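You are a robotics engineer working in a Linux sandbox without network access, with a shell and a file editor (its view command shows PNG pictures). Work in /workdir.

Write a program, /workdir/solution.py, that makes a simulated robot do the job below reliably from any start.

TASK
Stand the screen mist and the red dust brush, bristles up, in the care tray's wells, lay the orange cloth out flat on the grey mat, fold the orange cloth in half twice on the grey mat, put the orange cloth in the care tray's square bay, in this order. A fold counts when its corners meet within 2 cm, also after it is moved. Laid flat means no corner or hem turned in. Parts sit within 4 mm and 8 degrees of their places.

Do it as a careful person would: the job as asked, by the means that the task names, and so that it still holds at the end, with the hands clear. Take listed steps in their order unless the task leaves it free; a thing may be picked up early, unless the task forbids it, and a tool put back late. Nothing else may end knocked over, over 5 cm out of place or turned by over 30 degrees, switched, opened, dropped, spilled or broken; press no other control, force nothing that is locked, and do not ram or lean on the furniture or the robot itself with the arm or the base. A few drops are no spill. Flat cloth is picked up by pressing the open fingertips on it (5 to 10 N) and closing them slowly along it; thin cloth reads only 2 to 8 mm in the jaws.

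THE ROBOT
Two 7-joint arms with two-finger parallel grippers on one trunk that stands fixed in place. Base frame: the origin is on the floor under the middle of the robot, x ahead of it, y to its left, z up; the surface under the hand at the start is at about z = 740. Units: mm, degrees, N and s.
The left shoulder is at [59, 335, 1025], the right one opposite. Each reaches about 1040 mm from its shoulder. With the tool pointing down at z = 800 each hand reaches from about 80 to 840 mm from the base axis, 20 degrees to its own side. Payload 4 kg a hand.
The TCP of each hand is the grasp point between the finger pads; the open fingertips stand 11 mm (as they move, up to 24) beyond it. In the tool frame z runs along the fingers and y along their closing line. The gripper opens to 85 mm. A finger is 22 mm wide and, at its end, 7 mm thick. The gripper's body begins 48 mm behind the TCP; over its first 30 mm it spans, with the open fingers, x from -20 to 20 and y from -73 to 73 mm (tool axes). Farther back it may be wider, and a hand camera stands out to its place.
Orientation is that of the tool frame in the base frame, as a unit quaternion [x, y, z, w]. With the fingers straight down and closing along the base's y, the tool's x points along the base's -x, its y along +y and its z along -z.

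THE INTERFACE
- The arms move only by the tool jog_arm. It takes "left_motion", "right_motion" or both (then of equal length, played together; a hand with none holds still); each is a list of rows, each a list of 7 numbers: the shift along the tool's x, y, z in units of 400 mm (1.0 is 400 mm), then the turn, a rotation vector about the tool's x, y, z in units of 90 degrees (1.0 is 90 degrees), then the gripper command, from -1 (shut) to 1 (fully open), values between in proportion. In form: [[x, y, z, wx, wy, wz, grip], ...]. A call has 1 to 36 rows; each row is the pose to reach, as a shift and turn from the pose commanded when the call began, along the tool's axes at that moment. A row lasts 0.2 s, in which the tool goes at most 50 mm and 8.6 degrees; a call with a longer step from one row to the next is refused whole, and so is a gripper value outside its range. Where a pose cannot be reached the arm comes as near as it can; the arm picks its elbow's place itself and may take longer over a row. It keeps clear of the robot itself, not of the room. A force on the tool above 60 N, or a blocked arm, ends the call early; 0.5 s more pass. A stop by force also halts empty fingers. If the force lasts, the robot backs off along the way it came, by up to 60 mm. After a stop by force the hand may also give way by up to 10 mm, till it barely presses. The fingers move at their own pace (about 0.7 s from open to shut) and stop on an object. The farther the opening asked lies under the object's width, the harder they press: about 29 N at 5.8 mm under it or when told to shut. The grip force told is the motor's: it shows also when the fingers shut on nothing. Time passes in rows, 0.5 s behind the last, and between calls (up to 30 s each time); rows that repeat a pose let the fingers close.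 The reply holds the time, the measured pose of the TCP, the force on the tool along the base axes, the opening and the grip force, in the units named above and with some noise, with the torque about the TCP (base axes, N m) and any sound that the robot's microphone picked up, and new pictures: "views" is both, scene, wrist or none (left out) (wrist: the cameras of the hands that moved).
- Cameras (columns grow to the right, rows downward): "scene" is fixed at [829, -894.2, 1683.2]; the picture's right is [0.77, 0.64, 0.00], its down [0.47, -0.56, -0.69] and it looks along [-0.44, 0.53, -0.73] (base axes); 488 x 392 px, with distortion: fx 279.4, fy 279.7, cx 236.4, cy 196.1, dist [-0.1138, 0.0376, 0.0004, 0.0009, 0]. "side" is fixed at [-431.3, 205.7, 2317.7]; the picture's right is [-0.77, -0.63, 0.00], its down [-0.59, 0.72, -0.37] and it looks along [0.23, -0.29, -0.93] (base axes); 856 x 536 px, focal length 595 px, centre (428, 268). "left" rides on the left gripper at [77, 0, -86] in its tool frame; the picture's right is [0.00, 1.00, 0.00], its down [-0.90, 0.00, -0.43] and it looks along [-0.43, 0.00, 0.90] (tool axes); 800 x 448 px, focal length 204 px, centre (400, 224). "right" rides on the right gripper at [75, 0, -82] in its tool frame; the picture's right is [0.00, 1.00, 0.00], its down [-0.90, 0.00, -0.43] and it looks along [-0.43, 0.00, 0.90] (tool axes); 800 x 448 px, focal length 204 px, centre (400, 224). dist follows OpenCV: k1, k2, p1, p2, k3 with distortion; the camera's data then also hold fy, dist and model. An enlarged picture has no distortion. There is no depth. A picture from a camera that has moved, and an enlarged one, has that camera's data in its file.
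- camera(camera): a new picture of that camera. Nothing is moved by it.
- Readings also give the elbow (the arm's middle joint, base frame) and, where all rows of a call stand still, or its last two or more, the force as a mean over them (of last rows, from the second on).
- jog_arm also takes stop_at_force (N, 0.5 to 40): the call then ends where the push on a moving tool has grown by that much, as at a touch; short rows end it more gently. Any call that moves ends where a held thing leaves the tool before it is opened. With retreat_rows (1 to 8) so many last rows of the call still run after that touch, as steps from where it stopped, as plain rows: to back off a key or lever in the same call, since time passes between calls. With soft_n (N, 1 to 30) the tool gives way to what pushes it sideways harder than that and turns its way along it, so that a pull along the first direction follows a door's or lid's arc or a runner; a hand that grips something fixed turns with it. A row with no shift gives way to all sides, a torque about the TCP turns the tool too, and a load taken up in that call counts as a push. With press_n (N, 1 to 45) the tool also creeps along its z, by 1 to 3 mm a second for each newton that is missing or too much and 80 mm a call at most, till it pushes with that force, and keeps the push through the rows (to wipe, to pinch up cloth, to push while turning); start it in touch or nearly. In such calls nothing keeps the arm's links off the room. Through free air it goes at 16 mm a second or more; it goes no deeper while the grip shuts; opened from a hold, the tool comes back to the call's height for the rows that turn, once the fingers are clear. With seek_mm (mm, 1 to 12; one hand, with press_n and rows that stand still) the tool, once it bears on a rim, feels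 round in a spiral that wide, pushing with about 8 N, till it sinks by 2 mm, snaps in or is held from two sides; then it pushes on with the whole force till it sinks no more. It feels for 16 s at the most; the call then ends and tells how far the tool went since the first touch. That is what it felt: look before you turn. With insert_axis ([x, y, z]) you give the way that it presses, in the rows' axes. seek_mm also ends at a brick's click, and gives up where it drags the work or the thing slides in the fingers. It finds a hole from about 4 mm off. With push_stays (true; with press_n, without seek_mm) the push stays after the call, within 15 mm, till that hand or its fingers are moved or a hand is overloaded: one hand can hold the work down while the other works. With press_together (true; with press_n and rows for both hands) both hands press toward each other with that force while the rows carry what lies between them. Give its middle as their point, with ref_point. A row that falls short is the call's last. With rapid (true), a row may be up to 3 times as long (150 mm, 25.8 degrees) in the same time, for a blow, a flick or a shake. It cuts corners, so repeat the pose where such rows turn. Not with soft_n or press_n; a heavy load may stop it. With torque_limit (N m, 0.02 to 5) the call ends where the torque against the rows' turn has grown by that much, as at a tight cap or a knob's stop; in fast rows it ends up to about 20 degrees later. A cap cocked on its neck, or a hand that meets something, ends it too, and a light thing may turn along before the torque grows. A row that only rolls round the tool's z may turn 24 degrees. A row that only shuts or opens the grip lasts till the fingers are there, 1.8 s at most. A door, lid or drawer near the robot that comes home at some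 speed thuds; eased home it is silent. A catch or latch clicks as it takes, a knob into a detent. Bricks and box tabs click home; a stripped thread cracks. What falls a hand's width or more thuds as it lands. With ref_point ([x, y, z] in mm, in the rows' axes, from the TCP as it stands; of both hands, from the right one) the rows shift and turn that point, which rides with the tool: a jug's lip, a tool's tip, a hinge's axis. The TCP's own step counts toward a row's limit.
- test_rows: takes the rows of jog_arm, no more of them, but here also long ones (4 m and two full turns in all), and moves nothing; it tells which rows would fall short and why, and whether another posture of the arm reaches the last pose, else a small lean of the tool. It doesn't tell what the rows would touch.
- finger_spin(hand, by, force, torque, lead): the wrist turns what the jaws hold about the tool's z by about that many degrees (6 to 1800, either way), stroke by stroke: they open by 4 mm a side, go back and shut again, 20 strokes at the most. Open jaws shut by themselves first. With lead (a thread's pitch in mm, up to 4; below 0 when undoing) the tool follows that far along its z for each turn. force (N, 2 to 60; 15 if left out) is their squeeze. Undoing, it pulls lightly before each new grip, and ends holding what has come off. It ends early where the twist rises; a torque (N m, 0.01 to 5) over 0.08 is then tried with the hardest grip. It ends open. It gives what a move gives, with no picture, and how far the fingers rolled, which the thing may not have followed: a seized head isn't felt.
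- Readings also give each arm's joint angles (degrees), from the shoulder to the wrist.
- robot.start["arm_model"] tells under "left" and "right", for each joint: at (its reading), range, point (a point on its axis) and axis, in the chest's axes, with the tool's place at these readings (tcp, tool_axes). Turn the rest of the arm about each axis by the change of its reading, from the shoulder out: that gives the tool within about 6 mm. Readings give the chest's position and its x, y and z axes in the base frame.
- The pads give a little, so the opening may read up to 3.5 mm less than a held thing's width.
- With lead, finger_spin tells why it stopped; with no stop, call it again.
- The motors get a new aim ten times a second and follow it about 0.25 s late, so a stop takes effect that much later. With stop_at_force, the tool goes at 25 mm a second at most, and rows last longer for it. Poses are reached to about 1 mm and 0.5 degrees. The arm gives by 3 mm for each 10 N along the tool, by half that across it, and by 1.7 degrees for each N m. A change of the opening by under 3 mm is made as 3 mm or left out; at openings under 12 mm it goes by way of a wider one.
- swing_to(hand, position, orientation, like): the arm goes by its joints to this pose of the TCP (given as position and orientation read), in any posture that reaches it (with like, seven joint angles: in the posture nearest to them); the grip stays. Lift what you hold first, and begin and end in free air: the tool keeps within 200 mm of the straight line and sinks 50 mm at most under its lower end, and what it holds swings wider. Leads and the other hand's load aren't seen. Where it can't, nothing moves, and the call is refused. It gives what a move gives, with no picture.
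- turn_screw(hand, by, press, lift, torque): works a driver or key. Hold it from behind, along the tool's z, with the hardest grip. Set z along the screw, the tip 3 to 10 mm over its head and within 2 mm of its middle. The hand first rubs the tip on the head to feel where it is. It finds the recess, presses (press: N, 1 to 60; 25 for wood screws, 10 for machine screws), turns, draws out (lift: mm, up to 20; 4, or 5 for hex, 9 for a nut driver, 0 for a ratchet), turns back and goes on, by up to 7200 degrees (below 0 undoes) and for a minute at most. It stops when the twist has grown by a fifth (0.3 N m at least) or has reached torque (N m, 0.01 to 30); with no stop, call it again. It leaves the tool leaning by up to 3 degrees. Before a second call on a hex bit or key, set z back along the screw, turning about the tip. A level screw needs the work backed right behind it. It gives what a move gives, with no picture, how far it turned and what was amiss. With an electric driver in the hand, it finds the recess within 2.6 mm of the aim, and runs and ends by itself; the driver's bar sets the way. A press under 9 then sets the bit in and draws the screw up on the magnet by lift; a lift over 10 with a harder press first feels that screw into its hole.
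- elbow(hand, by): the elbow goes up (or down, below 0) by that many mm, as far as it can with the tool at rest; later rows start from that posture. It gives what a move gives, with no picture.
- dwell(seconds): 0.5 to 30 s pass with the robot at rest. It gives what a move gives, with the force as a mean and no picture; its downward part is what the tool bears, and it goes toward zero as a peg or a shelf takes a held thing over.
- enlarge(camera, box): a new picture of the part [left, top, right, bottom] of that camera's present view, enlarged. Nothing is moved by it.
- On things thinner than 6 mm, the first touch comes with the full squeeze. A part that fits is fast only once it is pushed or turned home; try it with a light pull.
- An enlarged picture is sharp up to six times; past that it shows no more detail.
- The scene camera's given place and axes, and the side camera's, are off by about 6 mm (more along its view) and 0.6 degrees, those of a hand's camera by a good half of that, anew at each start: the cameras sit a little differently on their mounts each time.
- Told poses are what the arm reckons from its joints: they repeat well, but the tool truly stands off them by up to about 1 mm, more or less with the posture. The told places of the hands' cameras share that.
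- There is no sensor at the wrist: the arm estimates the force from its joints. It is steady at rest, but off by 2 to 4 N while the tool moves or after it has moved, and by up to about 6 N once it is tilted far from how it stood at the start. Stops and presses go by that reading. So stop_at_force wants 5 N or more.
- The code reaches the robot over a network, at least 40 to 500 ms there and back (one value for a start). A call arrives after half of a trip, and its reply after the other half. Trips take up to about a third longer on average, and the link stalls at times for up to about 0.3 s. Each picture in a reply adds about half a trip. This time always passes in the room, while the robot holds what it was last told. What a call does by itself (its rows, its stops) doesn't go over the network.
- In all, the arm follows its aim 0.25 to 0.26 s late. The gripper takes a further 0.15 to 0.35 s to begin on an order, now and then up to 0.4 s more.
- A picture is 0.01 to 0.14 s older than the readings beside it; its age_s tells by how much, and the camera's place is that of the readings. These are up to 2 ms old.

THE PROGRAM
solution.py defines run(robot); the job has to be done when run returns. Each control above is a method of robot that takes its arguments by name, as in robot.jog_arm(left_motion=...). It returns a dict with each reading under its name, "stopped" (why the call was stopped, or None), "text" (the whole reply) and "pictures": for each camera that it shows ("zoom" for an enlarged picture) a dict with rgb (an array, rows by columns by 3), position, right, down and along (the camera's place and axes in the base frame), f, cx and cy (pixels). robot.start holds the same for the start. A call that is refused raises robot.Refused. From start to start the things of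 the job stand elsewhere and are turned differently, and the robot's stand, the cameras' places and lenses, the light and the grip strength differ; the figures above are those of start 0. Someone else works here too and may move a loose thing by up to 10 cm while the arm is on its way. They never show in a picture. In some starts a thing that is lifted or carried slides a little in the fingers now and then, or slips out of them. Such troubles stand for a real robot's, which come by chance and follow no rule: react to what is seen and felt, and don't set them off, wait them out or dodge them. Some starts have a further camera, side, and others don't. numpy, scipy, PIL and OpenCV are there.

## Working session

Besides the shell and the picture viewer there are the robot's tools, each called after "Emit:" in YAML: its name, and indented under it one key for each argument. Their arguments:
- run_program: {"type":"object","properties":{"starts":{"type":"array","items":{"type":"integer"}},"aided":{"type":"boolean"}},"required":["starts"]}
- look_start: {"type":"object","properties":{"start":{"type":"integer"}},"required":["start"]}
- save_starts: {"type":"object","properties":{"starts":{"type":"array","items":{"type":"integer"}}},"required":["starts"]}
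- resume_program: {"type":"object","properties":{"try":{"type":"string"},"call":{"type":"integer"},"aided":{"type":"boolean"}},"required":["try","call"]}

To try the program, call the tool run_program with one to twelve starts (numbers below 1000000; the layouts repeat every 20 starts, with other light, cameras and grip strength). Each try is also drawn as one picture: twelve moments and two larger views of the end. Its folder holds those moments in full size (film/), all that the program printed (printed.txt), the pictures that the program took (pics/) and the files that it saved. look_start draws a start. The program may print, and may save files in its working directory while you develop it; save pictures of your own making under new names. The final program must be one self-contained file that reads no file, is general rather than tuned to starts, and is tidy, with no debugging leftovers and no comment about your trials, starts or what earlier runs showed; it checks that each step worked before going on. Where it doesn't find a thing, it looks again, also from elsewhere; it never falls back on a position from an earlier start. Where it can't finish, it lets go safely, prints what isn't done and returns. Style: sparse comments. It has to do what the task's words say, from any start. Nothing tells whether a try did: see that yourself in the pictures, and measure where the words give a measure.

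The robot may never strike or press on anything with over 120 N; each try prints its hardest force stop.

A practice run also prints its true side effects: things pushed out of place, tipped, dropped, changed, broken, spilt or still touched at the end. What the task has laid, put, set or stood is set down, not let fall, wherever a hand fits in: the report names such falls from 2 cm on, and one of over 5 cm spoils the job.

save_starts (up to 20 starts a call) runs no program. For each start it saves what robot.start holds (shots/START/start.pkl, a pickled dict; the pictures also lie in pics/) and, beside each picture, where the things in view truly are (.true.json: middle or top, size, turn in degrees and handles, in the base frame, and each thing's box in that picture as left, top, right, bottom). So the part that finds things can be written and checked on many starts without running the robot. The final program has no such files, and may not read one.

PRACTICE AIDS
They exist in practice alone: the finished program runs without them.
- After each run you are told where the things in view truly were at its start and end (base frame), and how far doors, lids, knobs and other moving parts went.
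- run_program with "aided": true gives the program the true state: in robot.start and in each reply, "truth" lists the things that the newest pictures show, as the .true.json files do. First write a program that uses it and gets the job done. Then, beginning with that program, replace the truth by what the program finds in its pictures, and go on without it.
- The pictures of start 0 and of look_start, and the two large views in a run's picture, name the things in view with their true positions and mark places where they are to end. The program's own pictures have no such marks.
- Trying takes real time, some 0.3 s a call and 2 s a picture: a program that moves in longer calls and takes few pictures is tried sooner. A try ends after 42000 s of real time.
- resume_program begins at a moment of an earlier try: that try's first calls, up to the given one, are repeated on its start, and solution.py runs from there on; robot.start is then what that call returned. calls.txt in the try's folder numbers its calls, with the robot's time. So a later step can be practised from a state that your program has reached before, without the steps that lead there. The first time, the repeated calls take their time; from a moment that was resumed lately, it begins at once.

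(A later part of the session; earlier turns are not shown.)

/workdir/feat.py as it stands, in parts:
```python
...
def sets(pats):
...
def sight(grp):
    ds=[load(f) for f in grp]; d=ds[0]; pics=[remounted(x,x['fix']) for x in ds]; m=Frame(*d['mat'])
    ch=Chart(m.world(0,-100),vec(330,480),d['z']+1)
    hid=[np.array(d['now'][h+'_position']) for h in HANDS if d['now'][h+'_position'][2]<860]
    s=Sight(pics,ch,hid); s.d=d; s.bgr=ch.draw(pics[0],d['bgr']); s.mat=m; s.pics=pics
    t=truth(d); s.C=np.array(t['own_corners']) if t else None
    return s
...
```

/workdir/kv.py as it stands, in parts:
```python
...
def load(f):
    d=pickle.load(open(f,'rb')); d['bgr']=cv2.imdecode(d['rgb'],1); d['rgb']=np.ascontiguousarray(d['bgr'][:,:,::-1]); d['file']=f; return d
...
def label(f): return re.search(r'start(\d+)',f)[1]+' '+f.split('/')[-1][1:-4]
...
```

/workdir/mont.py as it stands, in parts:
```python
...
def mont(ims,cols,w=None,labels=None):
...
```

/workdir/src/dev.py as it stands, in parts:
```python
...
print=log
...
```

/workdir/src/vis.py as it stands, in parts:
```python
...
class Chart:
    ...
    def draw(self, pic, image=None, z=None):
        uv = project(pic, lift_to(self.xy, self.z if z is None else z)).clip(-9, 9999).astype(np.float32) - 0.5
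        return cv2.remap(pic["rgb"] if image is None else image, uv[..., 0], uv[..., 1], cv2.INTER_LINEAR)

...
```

```bash
cd /workdir && cat src/exp8.py src/dev.py src/guard.py build.sh story.py feat.py kv.py; python3 story.py 011
```

```text
def _wrap(cls,name,before=None):
    f=getattr(cls,name)
    def wrapped(self,*a,**k):
        if before: before(self,*a,**k)
        r=f(self,*a,**k); log('>>',name,r if isinstance(r,(bool,type(None))) else '')
        return r
    setattr(cls,name,wrapped)
def _pb(self,pinches,**k):
    for h,p in pinches.items(): log('   PINCH',h,'start',ints(p.start),'out',int(heading(p.out)),'span',p.span,'share',p.share,'tilt',self.pinch_tilt(h,p))
_wrap(Hands,'pinch',_pb)
for n in('lay_flat','turn_out','open_up','lay_away','trail'): _wrap(Cloth,n)
_wrap(Hands,'recover')
def _cap(self,*a):
    if self.now['time_s']>300: raise GiveUp('cap')
_wrap(Cloth,'lay_flat',_cap)

def close_up(g,hands=HANDS):
    for h in hands: g.picture(h)

def lay_ridge(g,hands,place,yaws,way,hang,length):
    """place(h,s) -> (u,v) at s along the drag"""
    def poses(*ps): return {h:[g.tip_pose(h,*place(h,s),z,yaws[h]) for s,z in ps] for h in hands}
    g.carry({h:[g.lifted(h,hang+5)] for h in hands},step=20)
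    g.carry(poses((-length-35,hang+25)),step=25,hold=1)
    close_up(g,hands)
    g.carry(poses((-length-15,hang-5),(-35,30),(-10,10),(0,5)),step=20)
    close_up(g,hands)
    d=at(way,0)
    g.run({h:[(g.pos(h)+d*w/2,None,w) for w in(10,20,30,40,50)]+[(g.pos(h)+d*25,),(g.pos(h)+d*45+UP*18,),(g.pos(h)+d*55+UP*50,)] for h in hands},step=12)
    for h in hands: del g.grips[h]

def run(robot):
    global SPAN,OVERLAP,PRESS,RATE
    g = Cloth(robot); k=start_index(robot)
    i={0:0,1:1,3:2,4:3,5:4,6:5,8:6,11:7,12:8,14:9,16:10,19:11}.get(k,0)
    SPAN=(56.,68.)[i%2]; OVERLAP=(2.,7.)[i//2%2]; PRESS=(7,10,10)[i%3]; RATE=(6,6,3.5)[i//4]
    log('VAR',SPAN,OVERLAP,PRESS,RATE)
    g.survey(); m=g.mat; z=g.z
    try: sq=g.spread()
    except GiveUp as e: log('GIVEUP',e); return
    log('FLAT',sq.middle,sq.angle,sq.half)
    for n in range(3):
        span=SPAN+6*n
        pk={h:Pinch(sq.world(0,SIDE[h]*(sq.half[1]-16)),sq.axes[0],span) for h in HANDS}
        if g.pinch(pk): break
        sq=Frame.around(g.look().line,m.angle)
    else: return
    close_up(g)
    w=norm(pk['left'].end-pk['right'].end); hang=sq.half[0]-span/2
    try:
        yaws={h:m.angle+90*np.sign(g.tilt(h)[0]) for h in HANDS}
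        lay_ridge(g,HANDS,lambda h,s:(g.centre()-70-s,SIDE[h]*w/2),yaws,-m.axes[0],hang,hang)
        s=g.look(); st=Frame.around(s.line,m.angle); log('FOLD1',st.middle,st.angle,st.half)
        g.go('right',*g.rest_pose('right'))
        for n in range(3):
            span=SPAN+6*n
            pk=Pinch(st.world((0,15,-10)[i%3],0),st.axes[1],span)
            if g.pinch({'left':pk}): break
            st=Frame.around(g.look().line,m.angle); g.go('right',*g.rest_pose('right'))
        else: return
        close_up(g,['left'])
        hang=st.half[1]-span/2; u=m.local(pk.end)[0]
        lay_ridge(g,['left'],lambda h,s:(u,70+s),{'left':m.angle},m.axes[1],hang,hang)
        s=g.look(); st=Frame.around(s.line,m.angle); log('FOLD2',st.middle,st.angle,st.half)
        g.go('right',*g.rest_pose('right'))
        pk=Pinch.at_hem(st.world(0,st.half[1]+(6,-6)[i%2]),-st.axes[1],(46,60)[i//2%2])
        if not g.pinch({'left':pk}): return
        close_up(g,['left'])
        hang=2*st.half[1]-pk.span
        lay_ridge(g,['left'],lambda h,s:(u+60,70+s),{'left':m.angle},m.axes[1],hang,hang)
        s=g.look()
    except Slipped:
        g.recover(); g.look()

import time as _time, pickle as _pickle
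T0=_time.time()
def log(*a):
    with open('log.txt','a') as f: f.write(' '.join(str(x) for x in a)+'\n')
print=log
def thing(g,name='orange cloth'):
    for t in g.now.get('truth') or []:
        if t['name'] == name:
            return t
def ints(v): return np.round(np.array(v,float)).astype(int).tolist()
_N=[0]
_call=Rig.call
def _logged(self,name,**kw):
    import sys
    f=sys._getframe(1); st=[]
    while f and len(st)<8:
        st.append(f.f_code.co_name); f=f.f_back
    st=[s for s in st if s not in('run','go','picture','raw_picture','<listcomp>','<dictcomp>','<module>','_run_code','_run_module_as_main','wrapped')]
    try:
        r=_call(self,name,**kw)
    except self.robot.Refused as e:
        log('   REFUSED',name,'/'.join(st[:2]),e); raise
    _N[0]+=1
    s=f"#{_N[0]} {r.get('time_s')}s/{_time.time()-T0:.0f} {name[:4]} {'<'.join(st[:2])}"
    if name not in('camera','enlarge'):
        for h in HANDS:
            if h+'_motion' in kw or kw.get('hand')==h:
                s+=f" | {h[0]} {ints(self.pos(h))} {ints(self.tilt(h))} w{self.width(h)} F{ints(self.force(h))}"
                if 'press_n' in kw and h+'_ft_torque' in self.now: s+=' T%.2f r%.1f'%(self.rot(h).inv().apply(self.now[h+'_ft_torque'])[0],self.tilt(h)[2])
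    t=thing(self)
    if t and (name!='jog_arm' or getattr(self,'mat',None) is not None): s+=f" C{ints(t['own_corners'])} {t['lies_open']}"
    if r.get('stopped'): s+=' STOP '+r['stopped'][:70]
    for l in r.get('text','').split('\n'):
        if 'reach' in l or 'sound' in l or 'heard' in l: s+=' !! '+l[:150]
    log(s.replace(', ',','))
    for c,pic in (r.get('pictures') or {}).items():
        h=kw.get('camera',c)
        d=dict(pic); d['rgb']=cv2.imencode('.png',pic['rgb'][:,:,::-1])[1]; d['hand']=h
        d['fix']=getattr(self,'fixes',{}).get(h); d['z']=getattr(self,'z',740)
        m=getattr(self,'mat',None); d['mat']=None if m is None else (m.middle,m.angle,m.half)
        d['now']={k:v for k,v in self.now.items() if k not in('pictures','text')}
        _pickle.dump(d,open(f"k{_N[0]:03d}_{st[0]}_{h[0]}.pkl",'wb'))
    return r
Rig.call=_logged

_LP=[[496.5, 220.5, 982.7], [423.0, 181.3, 1081.8], [492.5, 230.8, 1057.7], [421.0, 185.7, 1076.3], [485.5, 396.7, 1055.6], [537.0, 272.3, 976.4], [422.7, 181.4, 1084.9], [482.7, 249.8, 1027.5], [474.1, 265.2, 1056.4], [541.6, 315.7, 978.0], [489.2, 355.9, 1081.4], [511.3, 363.3, 1003.5], [493.0, 328.9, 1016.8], [483.8, 247.8, 1065.2], [469.6, 272.5, 1011.9], [501.0, 319.5, 1053.9], [517.4, 165.9, 1002.7], [485.1, 245.6, 1035.5], [482.4, 250.6, 1047.6], [525.1, 509.6, 1039.6]]
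def start_index(robot):
    return int(np.argmin(np.linalg.norm(np.array(_LP)-np.array(robot.start['left_position']),axis=1)))

_run=run
def run(robot):
    try: _run(robot)
    except Exception:
        import traceback; log('CRASH',traceback.format_exc())
#!/bin/bash
cd /workdir/src; L=""; for f in base const vis shape bench rig tray items cloth; do [ -f $f.py ] && L="$L $f.py"; done
cat $L $(for a in "$@"; do echo $a.py; done) > ../solution.py; python3 -m py_compile ../solution.py; date
import sys,re,glob
run=sys.argv[1]
for d in sorted(glob.glob(f'runs/{run}_start*'),key=lambda f:int(f.split('start')[1])):
    if len(sys.argv)>2 and d.split('start')[1] not in sys.argv[2:]: continue
    out=[];pend=[];n=0
    for l in open(d+'/log.txt'):
        l=l.strip()
        m=re.match(r'#(\d+)',l)
        if m: n=m[1]
        if l.startswith('VAR'): out.append(l)
        elif l.startswith('PINCH'): w=l.split(); pend.append(w[1][0]+str(int(float(l.split('span')[1].split()[0]))))
        elif l.startswith('>> pinch'): out.append('/'.join(pend)+('+' if 'True' in l else '-')+f'@{n}'); pend=[]
        elif l.startswith('>>'):
            w=l.split()
            if w[1] in('trail','lay_away','recover'): out.append(w[1].upper())
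            elif w[-1]!='None': out.append(f'[{w[1]} {w[-1][0] if len(w)>2 else ""}]')
        elif '!!' in l: out.append('!'+n+'('+re.sub(r'.*\(row \d+: ','',l.split('!!')[1])[:22]+')')
        elif 'STOP' in l and 'held thing' not in l: out.append('STOP'+n)
        elif not m and re.match('[A-Z]{4}',l): out.append(l[:70])
    print(d.split('start')[1]+':',' '.join(out))
from lib import *
def sets(pats):
    out=[]
    for pat in pats:
        fs=files(pat); i=0
        while i<len(fs):
            grp=[fs[i]]
            if i+1<len(fs) and fs[i].rsplit('/',1)[0]==fs[i+1].rsplit('/',1)[0] and int(fs[i+1].split('/')[-1][1:4])==int(fs[i].split('/')[-1][1:4])+1: grp.append(fs[i+1])
            i+=len(grp); out.append(grp)
    return out
def sight(grp):
    ds=[load(f) for f in grp]; d=ds[0]; pics=[remounted(x,x['fix']) for x in ds]; m=Frame(*d['mat'])
    ch=Chart(m.world(0,-100),vec(330,480),d['z']+1)
    hid=[np.array(d['now'][h+'_position']) for h in HANDS if d['now'][h+'_position'][2]<860]
    s=Sight(pics,ch,hid); s.d=d; s.bgr=ch.draw(pics[0],d['bgr']); s.mat=m; s.pics=pics
    t=truth(d); s.C=np.array(t['own_corners']) if t else None
    return s
def patch(s,c):
    bis=c.inward; q=c.tip+bis*25-s.chart.origin
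    M=np.array([[normal(bis)[1],bis[1],0],[normal(bis)[0],bis[0],0]])/1.3; M[:,2]=q[::-1]-M[:,:2]@[60,60]
    return cv2.warpAffine(s.bgr,M,(120,120),flags=cv2.WARP_INVERSE_MAP|cv2.INTER_CUBIC)
import pickle,glob,cv2,numpy as np,re,sys
from mont import mont
def load(f):
    d=pickle.load(open(f,'rb')); d['bgr']=cv2.imdecode(d['rgb'],1); d['rgb']=np.ascontiguousarray(d['bgr'][:,:,::-1]); d['file']=f; return d
def files(pat):
    return sorted(glob.glob('/workdir/runs/'+pat),key=lambda f:(int(re.search(r'runs/(\d+)',f)[1]),int(re.search(r'start(\d+)',f)[1]),f))
def proj(pic,P):
    d=np.asarray(P,float)-pic['position']
    return np.stack([pic['cx']+pic['f']*(d@pic['right'])/(d@pic['along']),pic['cy']+pic['f']*(d@pic['down'])/(d@pic['along'])],-1)
def truth(d,name='orange cloth'):
    for t in d['now'].get('truth') or []:
        if t['name']==name: return t
def marked(d):
    im=d['bgr'].copy(); t=truth(d)
    if t:
        for i,(u,v) in enumerate(proj(d,t['own_corners'])):
            if abs(u)<5000 and abs(v)<5000:
                cv2.circle(im,(int(u),int(v)),7,(255,255,0),1); cv2.putText(im,str(i),(int(u)+8,int(v)),0,0.6,(255,255,0),2)
    return im
def label(f): return re.search(r'start(\d+)',f)[1]+' '+f.split('/')[-1][1:-4]
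if __name__=='__main__':
    fs=[]
    for p in sys.argv[3:]: fs+=files(p)
    if len(sys.argv)>4: fs=sorted(fs,key=lambda f:(int(re.search(r'runs/(\d+)',f)[1]),int(re.search(r'start(\d+)',f)[1]),f))
    cv2.imwrite('/workdir/tmp/a.png',mont([marked(load(f)) for f in fs],int(sys.argv[1]),int(sys.argv[2]),[label(f) for f in fs]))
0: VAR 56.0 2.0 7 6 r46+@23 TRAIL [open_up T] r46+@38 TRAIL l56+@47 LAY_AWAY l56+@58 LAY_AWAY [open_up T] l56/r56+@70 [lay_flat T] [lay_flat T] r46+@84 TRAIL l56+@93 LAY_AWAY [open_up T] r56+@106 TRAIL l56+@115 LAY_AWAY [open_up T] l56/r56+@127 LAY_AWAY [turn_out T] l56/r56+@139 LAY_AWAY [turn_out T] GIVEUP the cloth does not lie flat
1: VAR 68.0 2.0 10 6 r46+@23 TRAIL l68+@32 LAY_AWAY [open_up T] l68/r68+@44 LAY_AWAY [turn_out T] l68/r68+@56 [lay_flat T] [lay_flat T] l68/r68+@69 LAY_AWAY [turn_out T] r68+@82 TRAIL [open_up T] r46+@97 TRAIL [open_up T] r46+@112 TRAIL [open_up T] GIVEUP the cloth does not lie flat
3: VAR 56.0 7.0 10 6 r46+@23 TRAIL l56+@32 LAY_AWAY [open_up T] r56+@49 TRAIL l56+@58 LAY_AWAY [open_up T] r46+@71 TRAIL [open_up T] r46+@86 TRAIL [open_up T] r46+@101 TRAIL [open_up T] r46+@116 TRAIL l56+@125 LAY_AWAY l56+@136 LAY_AWAY [open_up T] l56/r56+@148 LAY_AWAY [turn_out T] GIVEUP the cloth does not lie flat
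4: VAR 68.0 7.0 7 6 r68+@23 TRAIL [open_up T] r46+@38 TRAIL l68+@47 LAY_AWAY [open_up T] r68+@60 TRAIL [open_up T] r46+@75 TRAIL l68+@84 LAY_AWAY [open_up T] r46+@97 TRAIL [open_up T] r46+@112 TRAIL [open_up T] r46+@127 TRAIL [open_up T] GIVEUP the cloth does not lie flat
5: VAR 56.0 2.0 10 6 r46+@23 TRAIL [open_up T] l56/r56+@37 LAY_AWAY [turn_out T] l56/r56+@49 [lay_flat T] [lay_flat T] l56/r56+@62 LAY_AWAY [turn_out T] l56/r56+@74 [lay_flat T] [lay_flat T] l56/r56+@87 LAY_AWAY [turn_out T] l56/r56+@99 [lay_flat T] [lay_flat T] GIVEUP the cloth does not lie flat
6: VAR 68.0 2.0 10 6 r46+@23 TRAIL [open_up T] r46+@38 TRAIL l68+@47 LAY_AWAY !54(the arm would meet the) l68-@55 l78+@62 LAY_AWAY [open_up T] l68/r68+@74 [lay_flat T] [lay_flat T] l68/r68+@87 LAY_AWAY [turn_out T] l68/r68+@99 LAY_AWAY [turn_out T] r46+@112 TRAIL [open_up T] l68/r68+@126 LAY_AWAY [turn_out T] GIVEUP the cloth does not lie flat
8: VAR 56.0 7.0 7 6 r46+@23 TRAIL [open_up T] r46+@38 TRAIL l56+@47 LAY_AWAY l56+@58 LAY_AWAY [open_up T] r46+@71 TRAIL l56+@80 LAY_AWAY l56+@91 LAY_AWAY [open_up T] r46+@108 TRAIL [open_up T] r46+@123 TRAIL [open_up T] r46+@138 TRAIL [open_up T] r46+@153 TRAIL l56+@162 LAY_AWAY [open_up T] GIVEUP the cloth does not lie flat
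11: VAR 68.0 7.0 10 6 r46-@27 [open_up F] r54+@36 TRAIL [open_up T] r46+@51 TRAIL [open_up T] r46+@66 TRAIL [open_up T] r46+@81 TRAIL [open_up T] r46+@96 TRAIL [open_up T] r46+@111 TRAIL [open_up T] GIVEUP the cloth does not lie flat
12: VAR 56.0 2.0 10 3.5 r46+@23 TRAIL [open_up T] r46-@42 [open_up F] l64/r64+@50 LAY_AWAY [turn_out T] r46+@63 TRAIL [open_up T] r46+@78 TRAIL l56+@87 LAY_AWAY [open_up T] r56+@100 TRAIL l56+@109 LAY_AWAY l56+@120 LAY_AWAY [open_up T] l56/r56+@136 [lay_flat T] [lay_flat T] GIVEUP the cloth does not lie flat
14: VAR 68.0 2.0 7 3.5 r68+@23 TRAIL [open_up T] r46+@38 TRAIL l68+@47 LAY_AWAY [open_up T] l68/r68+@59 LAY_AWAY [turn_out T] r46+@72 TRAIL [open_up T] r46-@91 [open_up F] r54+@100 TRAIL [open_up T] r46+@115 TRAIL [open_up T] GIVEUP the cloth does not lie flat
16: VAR 56.0 7.0 10 3.5 r46+@23 TRAIL l56+@32 LAY_AWAY [open_up T] r46+@49 TRAIL [open_up T] r46+@64 TRAIL [open_up T] r46+@79 TRAIL [open_up T] r46+@94 TRAIL l56+@103 LAY_AWAY [open_up T] r46+@120 TRAIL [open_up T] r46+@135 TRAIL l56+@144 LAY_AWAY [open_up T] GIVEUP the cloth does not lie flat
19: VAR 68.0 7.0 10 3.5 r46+@23 TRAIL [open_up T] r46+@38 TRAIL l68+@47 LAY_AWAY [open_up T] !56(the arm would meet the) r68-@57 [open_up F] r76+@66 TRAIL l68+@75 LAY_AWAY [open_up T] r46+@92 TRAIL [open_up T] r46+@107 TRAIL [open_up T] r46+@122 TRAIL l68+@131 LAY_AWAY [open_up T] GIVEUP the cloth does not lie flat
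```

```bash
cd /workdir && ls runs/011_start5 runs/011_start12; cat src/bench.py
```

```text
runs/011_start12:
calls.txt
film
film.png
k004_survey_l.pkl
k005_survey_r.pkl
k007_survey_l.pkl
k008_survey_r.pkl
k010_survey_l.pkl
k011_survey_r.pkl
k013_survey_l.pkl
k014_survey_r.pkl
k016_look_l.pkl
k017_look_r.pkl
k027_look_l.pkl
k031_look_l.pkl
k032_look_r.pkl
k044_look_l.pkl
k045_look_r.pkl
k056_look_l.pkl
k057_look_r.pkl
k067_look_l.pkl
k071_look_l.pkl
k072_look_r.pkl
k082_look_l.pkl
k093_look_l.pkl
k094_look_r.pkl
k104_look_l.pkl
k115_look_l.pkl
k126_look_l.pkl
k130_look_l.pkl
k131_look_r.pkl
log.txt
pics
printed.txt
solution.py

runs/011_start5:
calls.txt
film
film.png
k004_survey_l.pkl
k005_survey_r.pkl
k007_survey_l.pkl
k008_survey_r.pkl
k010_survey_l.pkl
k011_survey_r.pkl
k013_survey_l.pkl
k014_survey_r.pkl
k016_look_l.pkl
k017_look_r.pkl
k027_look_l.pkl
k031_look_l.pkl
k032_look_r.pkl
k043_look_l.pkl
k044_look_r.pkl
k056_look_l.pkl
k057_look_r.pkl
k068_look_l.pkl
k069_look_r.pkl
k081_look_l.pkl
k082_look_r.pkl
k093_look_l.pkl
k094_look_r.pkl
log.txt
pics
printed.txt
solution.py


def find_mat(pics, z):
    """The wide plain grey patch within the green bench."""
    chart = Chart(vec(650, 0), vec(500, 750), z, 3.0)
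    bench = sum(chart.mask(pic, green).astype(int) for pic in pics)
    plain = sum(chart.mask(pic, grey).astype(int) for pic in pics)
    inside = hull_of(morph(bench > 0, cv2.MORPH_OPEN, 4))
    patch = inside & (plain > 0) & (bench == 0)
    room = ndimage.distance_transform_edt(morph(patch, cv2.MORPH_CLOSE, 1)) * chart.cell
    if room.max() < 115:
        return None
    seed = chart.xy[np.unravel_index(room.argmax(), room.shape)]
    worth = np.where(bench > 0, -2.0, patch * 1.0)
    across = np.linspace(-1, 1, 41)
    ring = np.vstack([np.c_[across, across * 0 + s] for s in (-1, 1)] + [np.c_[across * 0 + s, across] for s in (-1, 1)])
    shifts = np.moveaxis(np.mgrid[-90:91:5, -90:91:5], 0, -1).reshape(-1, 1, 2)
    best = (-np.inf, None)
    for angle in range(-44, 46, 2):
        frame = Frame(seed, angle, MAT_HALF)
        fit = (chart.read(worth, frame.world(ring * (MAT_HALF - 7)) + shifts)
               + chart.read(bench > 0, frame.world(ring * (MAT_HALF + 7)) + shifts)).mean(1)
        if fit.max() > best[0]:
            best = (fit.max(), Frame(seed + shifts[fit.argmax(), 0], angle, MAT_HALF))
    return best[1] if best[0] > 0.7 else None


def mat_edge(pic, mat, z, reach):
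    """Points on the level z where the picture turns from the mat's grey to the bench's green."""
    tone, is_grey, is_green = warmth(pic["rgb"]), grey(pic["rgb"]) * 1.0, green(pic["rgb"]) * 1.0
    steps = np.arange(-reach, reach + 0.1, 0.25)
    points = []
    for axis in (0, 1):
        for sign in (-1, 1):
            for along in np.linspace(-0.85, 0.85, 30) * mat.half[1 - axis]:
                uv = np.full((len(steps), 2), along)
                uv[:, axis] = sign * (mat.half[axis] + steps)
                line = lift_to(mat.world(uv), z)
                values = sample(pic, tone, line)
                if np.isnan(values).any() or sample(pic, is_grey, line[:12]).min() < 0.9 \
                        or sample(pic, is_green, line[-12:]).min() < 0.9:
                    continue
                share = np.clip((values - values[-12:].mean()) / (values[:12].mean() - values[-12:].mean()), 0, 1)
                if np.abs(share - 0.5).mean() > 0.3:
                    points.append(line[min(int(round(share.sum() - 0.5)), len(line) - 1)])
    return np.array(points).reshape(-1, 3)


def fit_mounts(views, mat, z):
    """Refines the mat, the bench's height and both hand cameras' mounts from views of the mat's edge."""
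    x = np.r_[mat.middle, mat.angle, mat.half, z, np.zeros(12)]
    prior = np.r_[np.full(3, 1e3), 5, 5, 8, np.tile([3, 3, 3, 0.4, 0.4, 0.4], 2)]
    start = x.copy()

    def unpack(x):
        return Frame(x[:2], x[2], x[3:5]), x[5], {"left": x[6:12], "right": x[12:]}

    def axes_of(pic):
        return np.array([pic["right"], pic["down"], pic["along"]])

    for reach in (16, 9):
        mat, z, fixes = unpack(x)
        seen = []
        for hand, raw in views:
            pic = remounted(raw, fixes[hand])
            seen.append((hand, raw, (mat_edge(pic, mat, z, reach) - pic["position"]) @ axes_of(pic).T))

        def miss(x):
            mat, z, fixes = unpack(x)
            out = [(x - start) / prior]
            for hand, raw, local in seen:
                pic = remounted(raw, fixes[hand])
                d = local @ axes_of(pic)
                out.append(mat.outside(pic["position"] + d * (z - pic["position"][2]) / d[:, 2:]) / 2.0)
            return np.concatenate(out)

        x = optimize.least_squares(miss, x, loss="soft_l1", f_scale=0.5, x_scale=np.minimum(prior, 3)).x
    return unpack(x)
```

```bash
cd /workdir && cat lib.py mont.py && cat > tv.py <<'E'
# top-down viewer of looks: python3 tv.py cols width 'glob'...
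from feat import *
import sys
def top(grp,which=0):
    s=sight(grp); ch=s.chart
    im=ch.draw(s.pics[which if which<len(s.pics) else 0],load(grp[which if which<len(grp) else 0])['bgr']).copy()
    im=np.ascontiguousarray(im[::-1,::-1])
    H,W=im.shape[:2]
    def px(p): q=(np.array(p[:2])-ch.origin); return (int(W-1-q[1]),int(H-1-q[0]))
    for c in s.corners:
        if c.doubt<3:
            col=(0,255,0) if c.doubt<1.15 else (0,0,255)
            cv2.circle(im,px(c.tip),5,col,2); cv2.putText(im,'%.1f'%c.doubt,tuple(np.add(px(c.tip),(6,-6)).tolist()),0,0.8,col,2)
    if s.C is not None:
        for i,p in enumerate(s.C):
            cv2.drawMarker(im,px(p),(255,255,0),cv2.MARKER_CROSS,12,2); cv2.putText(im,str(i),tuple(np.add(px(p),(6,22)).tolist()),0,0.8,(255,255,0),2)
    return im[70:-70,170:-130],s
if __name__=='__main__':
    gs=sets(sys.argv[3:]); ims=[];lab=[]
    for g in gs:
        try: im,s=top(g)
        except Exception as e: print(g,e); continue
        ims.append(im); lab.append(label(g[0]).split('_')[0]+('' if len(g)>1 else ' held'))
    cv2.imwrite('/workdir/tmp/a.png',mont(ims,int(sys.argv[1]),int(sys.argv[2]),lab))
E
python3 tv.py 4 400 '011_start5/k*look*' '011_start12/k*look*'
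```

```text
import os
for _f in ['base','const','vis','shape','bench','rig','tray','items','cloth']:
    _p=f'/workdir/src/{_f}.py'
    if os.path.exists(_p): exec(compile(open(_p).read(),_p,'exec'))
from kv import load,files,truth,label,marked
from mont import mont
import pickle,time,json,glob
import sys,cv2,numpy as np
def mont(ims,cols,w=None,labels=None):
    out=[]
    for i,im in enumerate(ims):
        if isinstance(im,str): im=cv2.imread(im)
        if w: im=cv2.resize(im,(w,int(im.shape[0]*w/im.shape[1])),interpolation=cv2.INTER_AREA if w<im.shape[1] else cv2.INTER_CUBIC)
        im=im.copy()
        if labels: cv2.putText(im,str(labels[i]),(4,16),cv2.FONT_HERSHEY_SIMPLEX,0.5,(0,255,255),1,cv2.LINE_AA)
        out.append(im)
    H=max(i.shape[0] for i in out);W=max(i.shape[1] for i in out)
    rows=(len(out)+cols-1)//cols
    M=np.zeros((rows*H,cols*W,3),np.uint8)
    for i,im in enumerate(out):
        M[(i//cols)*H:(i//cols)*H+im.shape[0],(i%cols)*W:(i%cols)*W+im.shape[1]]=im
    return M
if __name__=='__main__':
    import os
    cv2.imwrite(sys.argv[1],mont(sys.argv[4:],int(sys.argv[2]),int(sys.argv[3]),[os.path.basename(s)[:-4] for s in sys.argv[4:]]))
```

View /workdir/tmp/a.png

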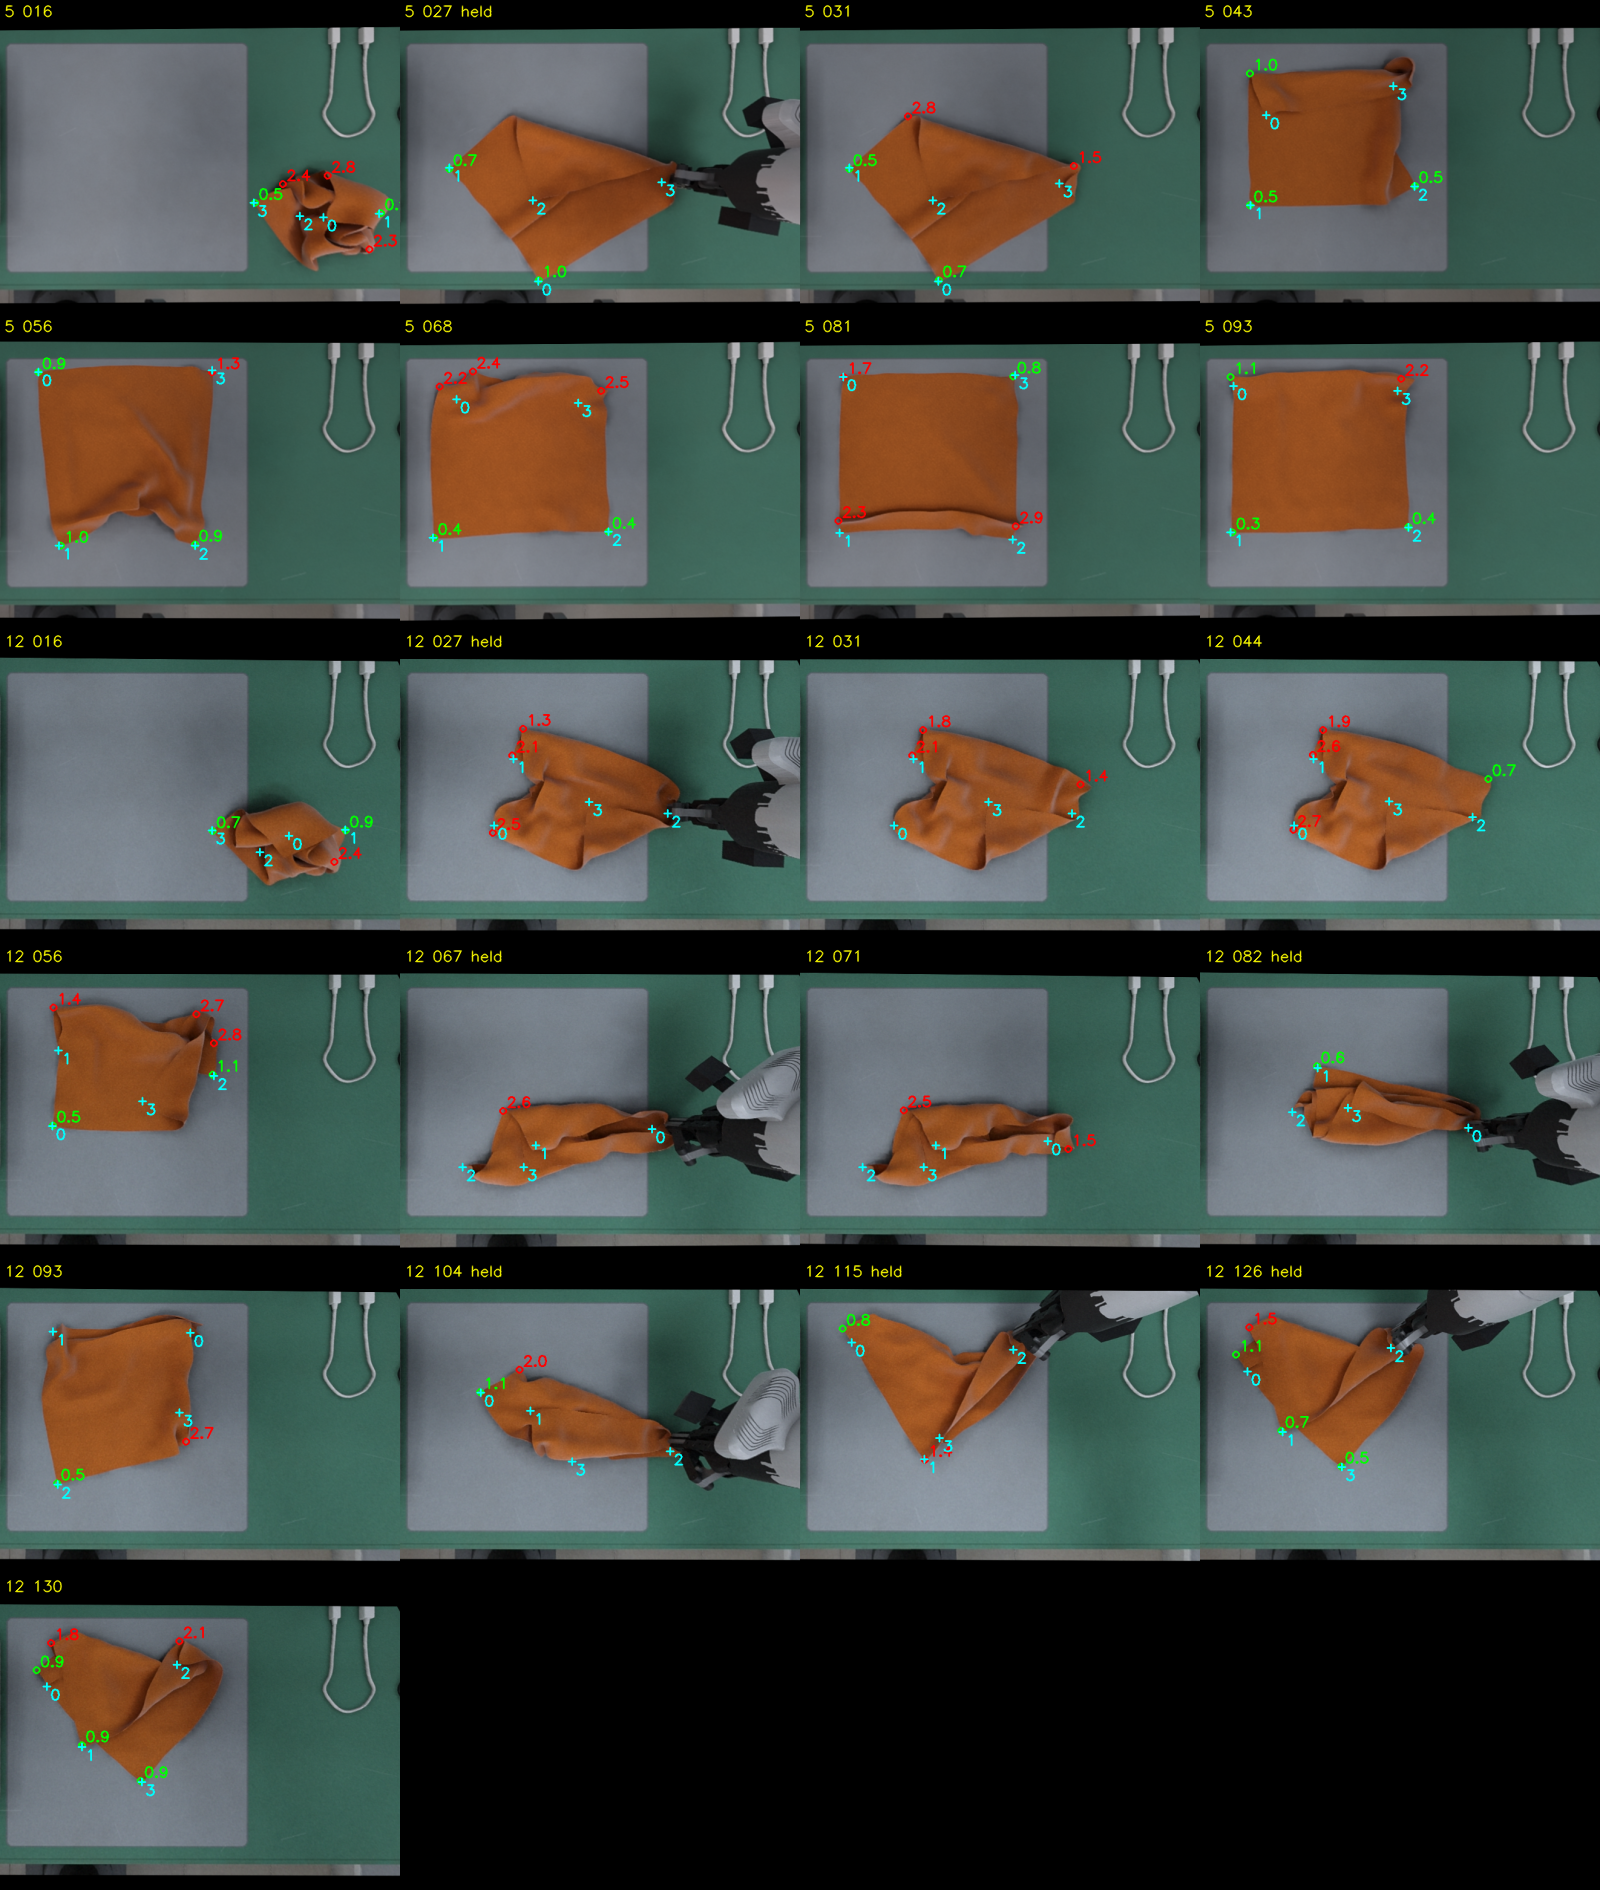

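```bash
cd /workdir && python3 tv.py 6 320 '011_start0/k*look*' '011_start1/k*look*' '011_start6/k*look*'
```

```text
(no output)
```

View /workdir/tmp/a.png

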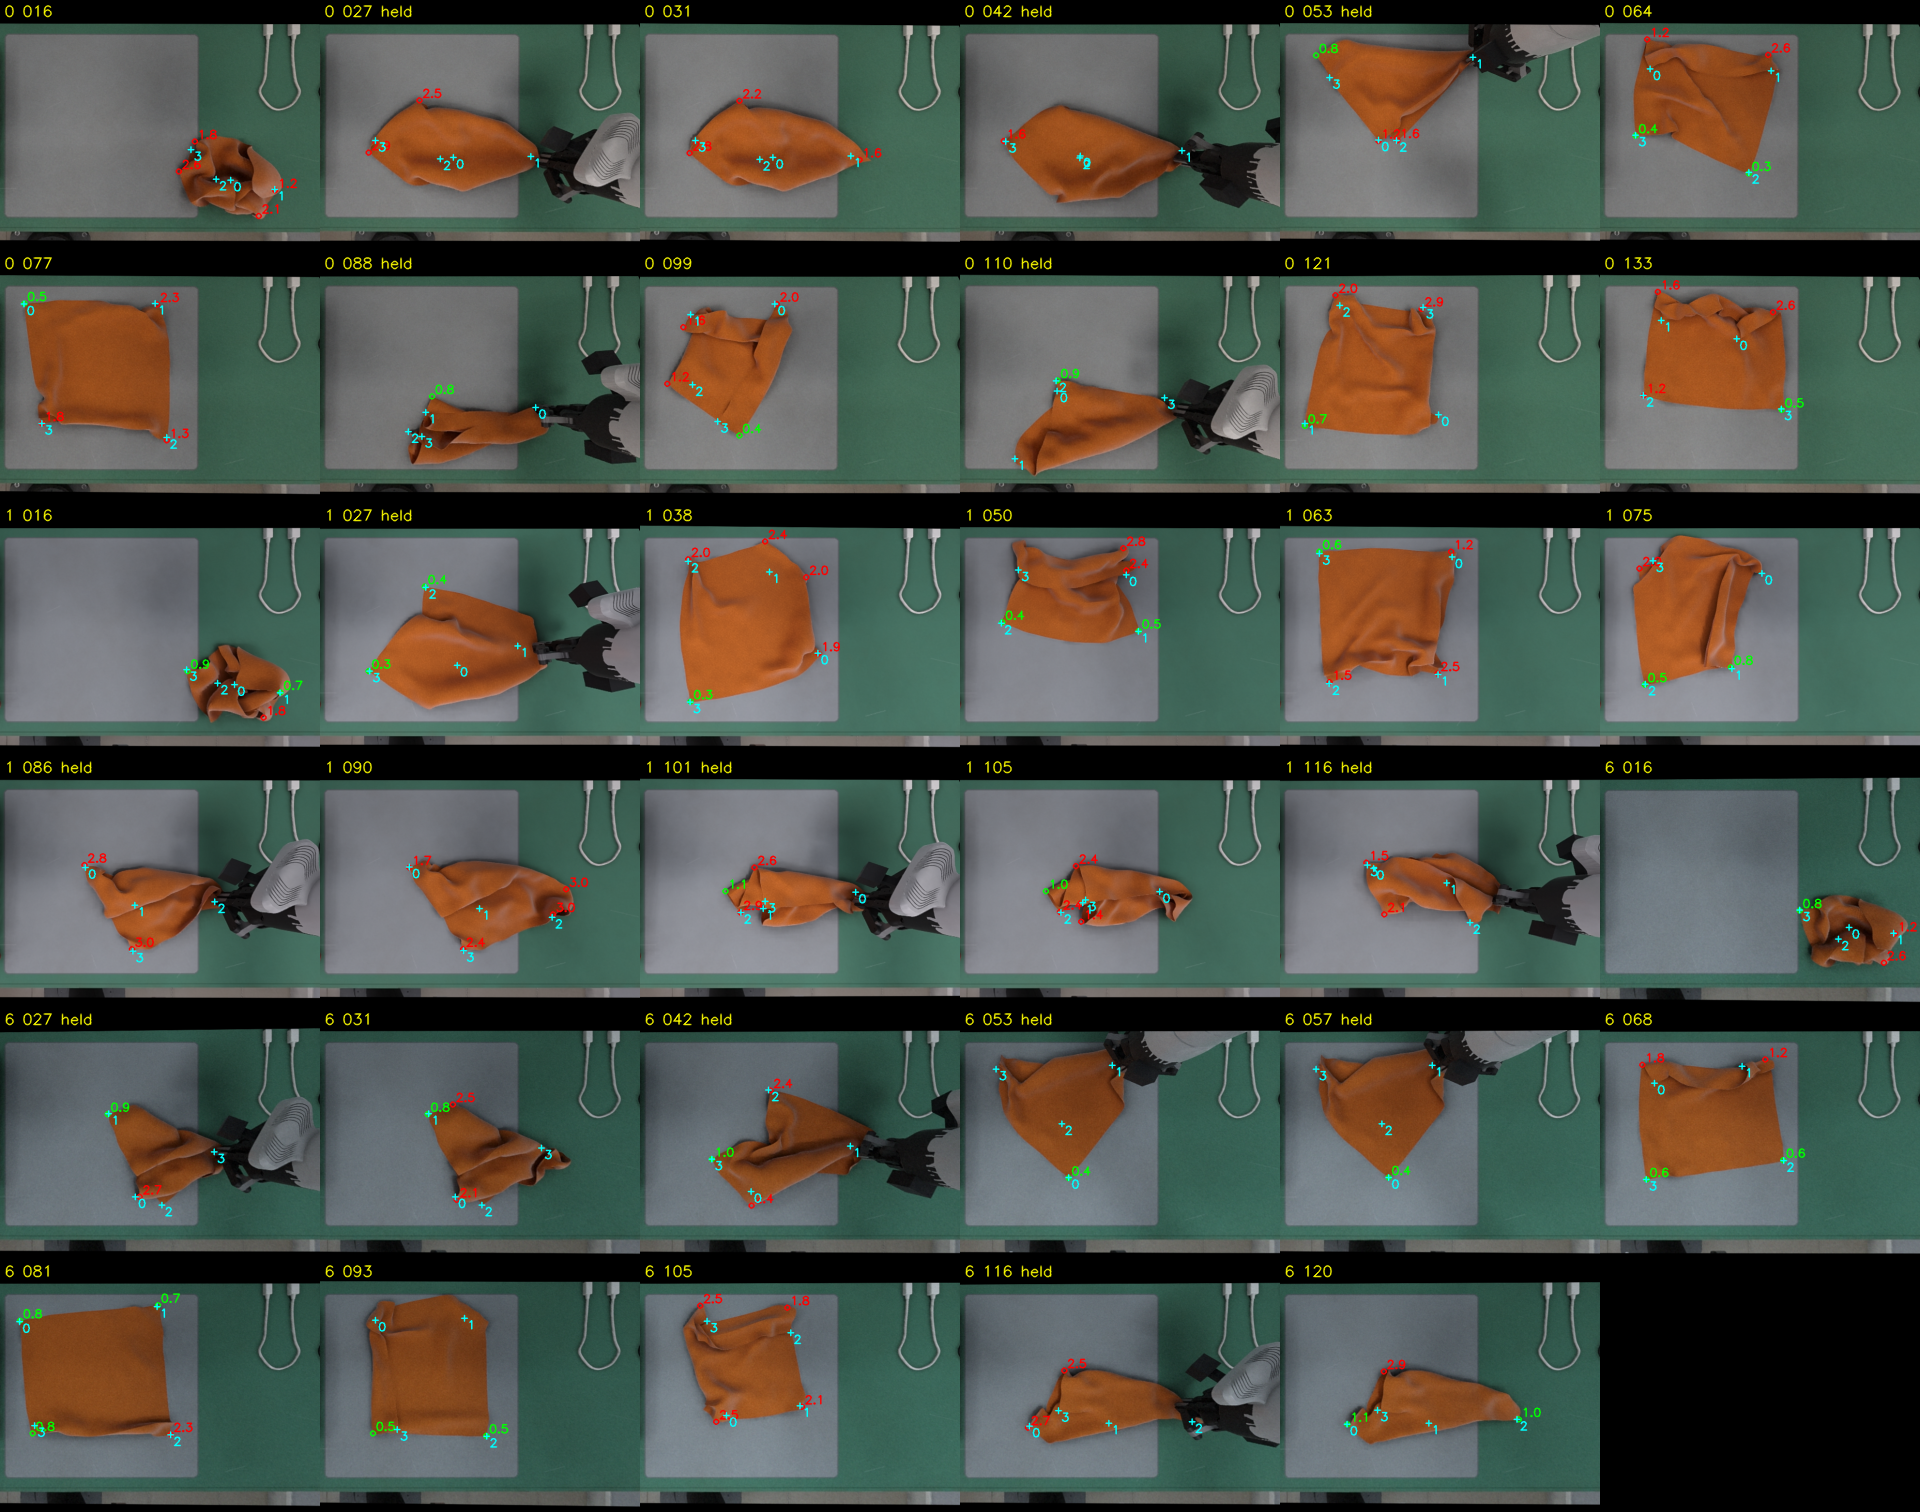

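```bash
cd /workdir && cat > tmp/v1.py <<'E'
import sys; sys.path.insert(0,'/workdir')
from tv import *
gs=sets([f'011_start{k}/k*look*' for k in (3,4,8,11,14,16,19)]); ims=[];lab=[];prev=None
for g in gs:
    n=int(g[0].split('/')[-1][1:4]); st=g[0].split('/')[-2]
    skip=prev and prev[0]==st and n-prev[1]<=4
    prev=(st,n)
    if skip: continue
    im,s=top(g); ims.append(im[40:,:]); lab.append(label(g[0]).split('_')[0]+('' if len(g)>1 else ' held'))
cv2.imwrite('/workdir/tmp/a.png',mont(ims,8,245,lab)); print(len(ims))
E
python3 tmp/v1.py
```

```text
71
```

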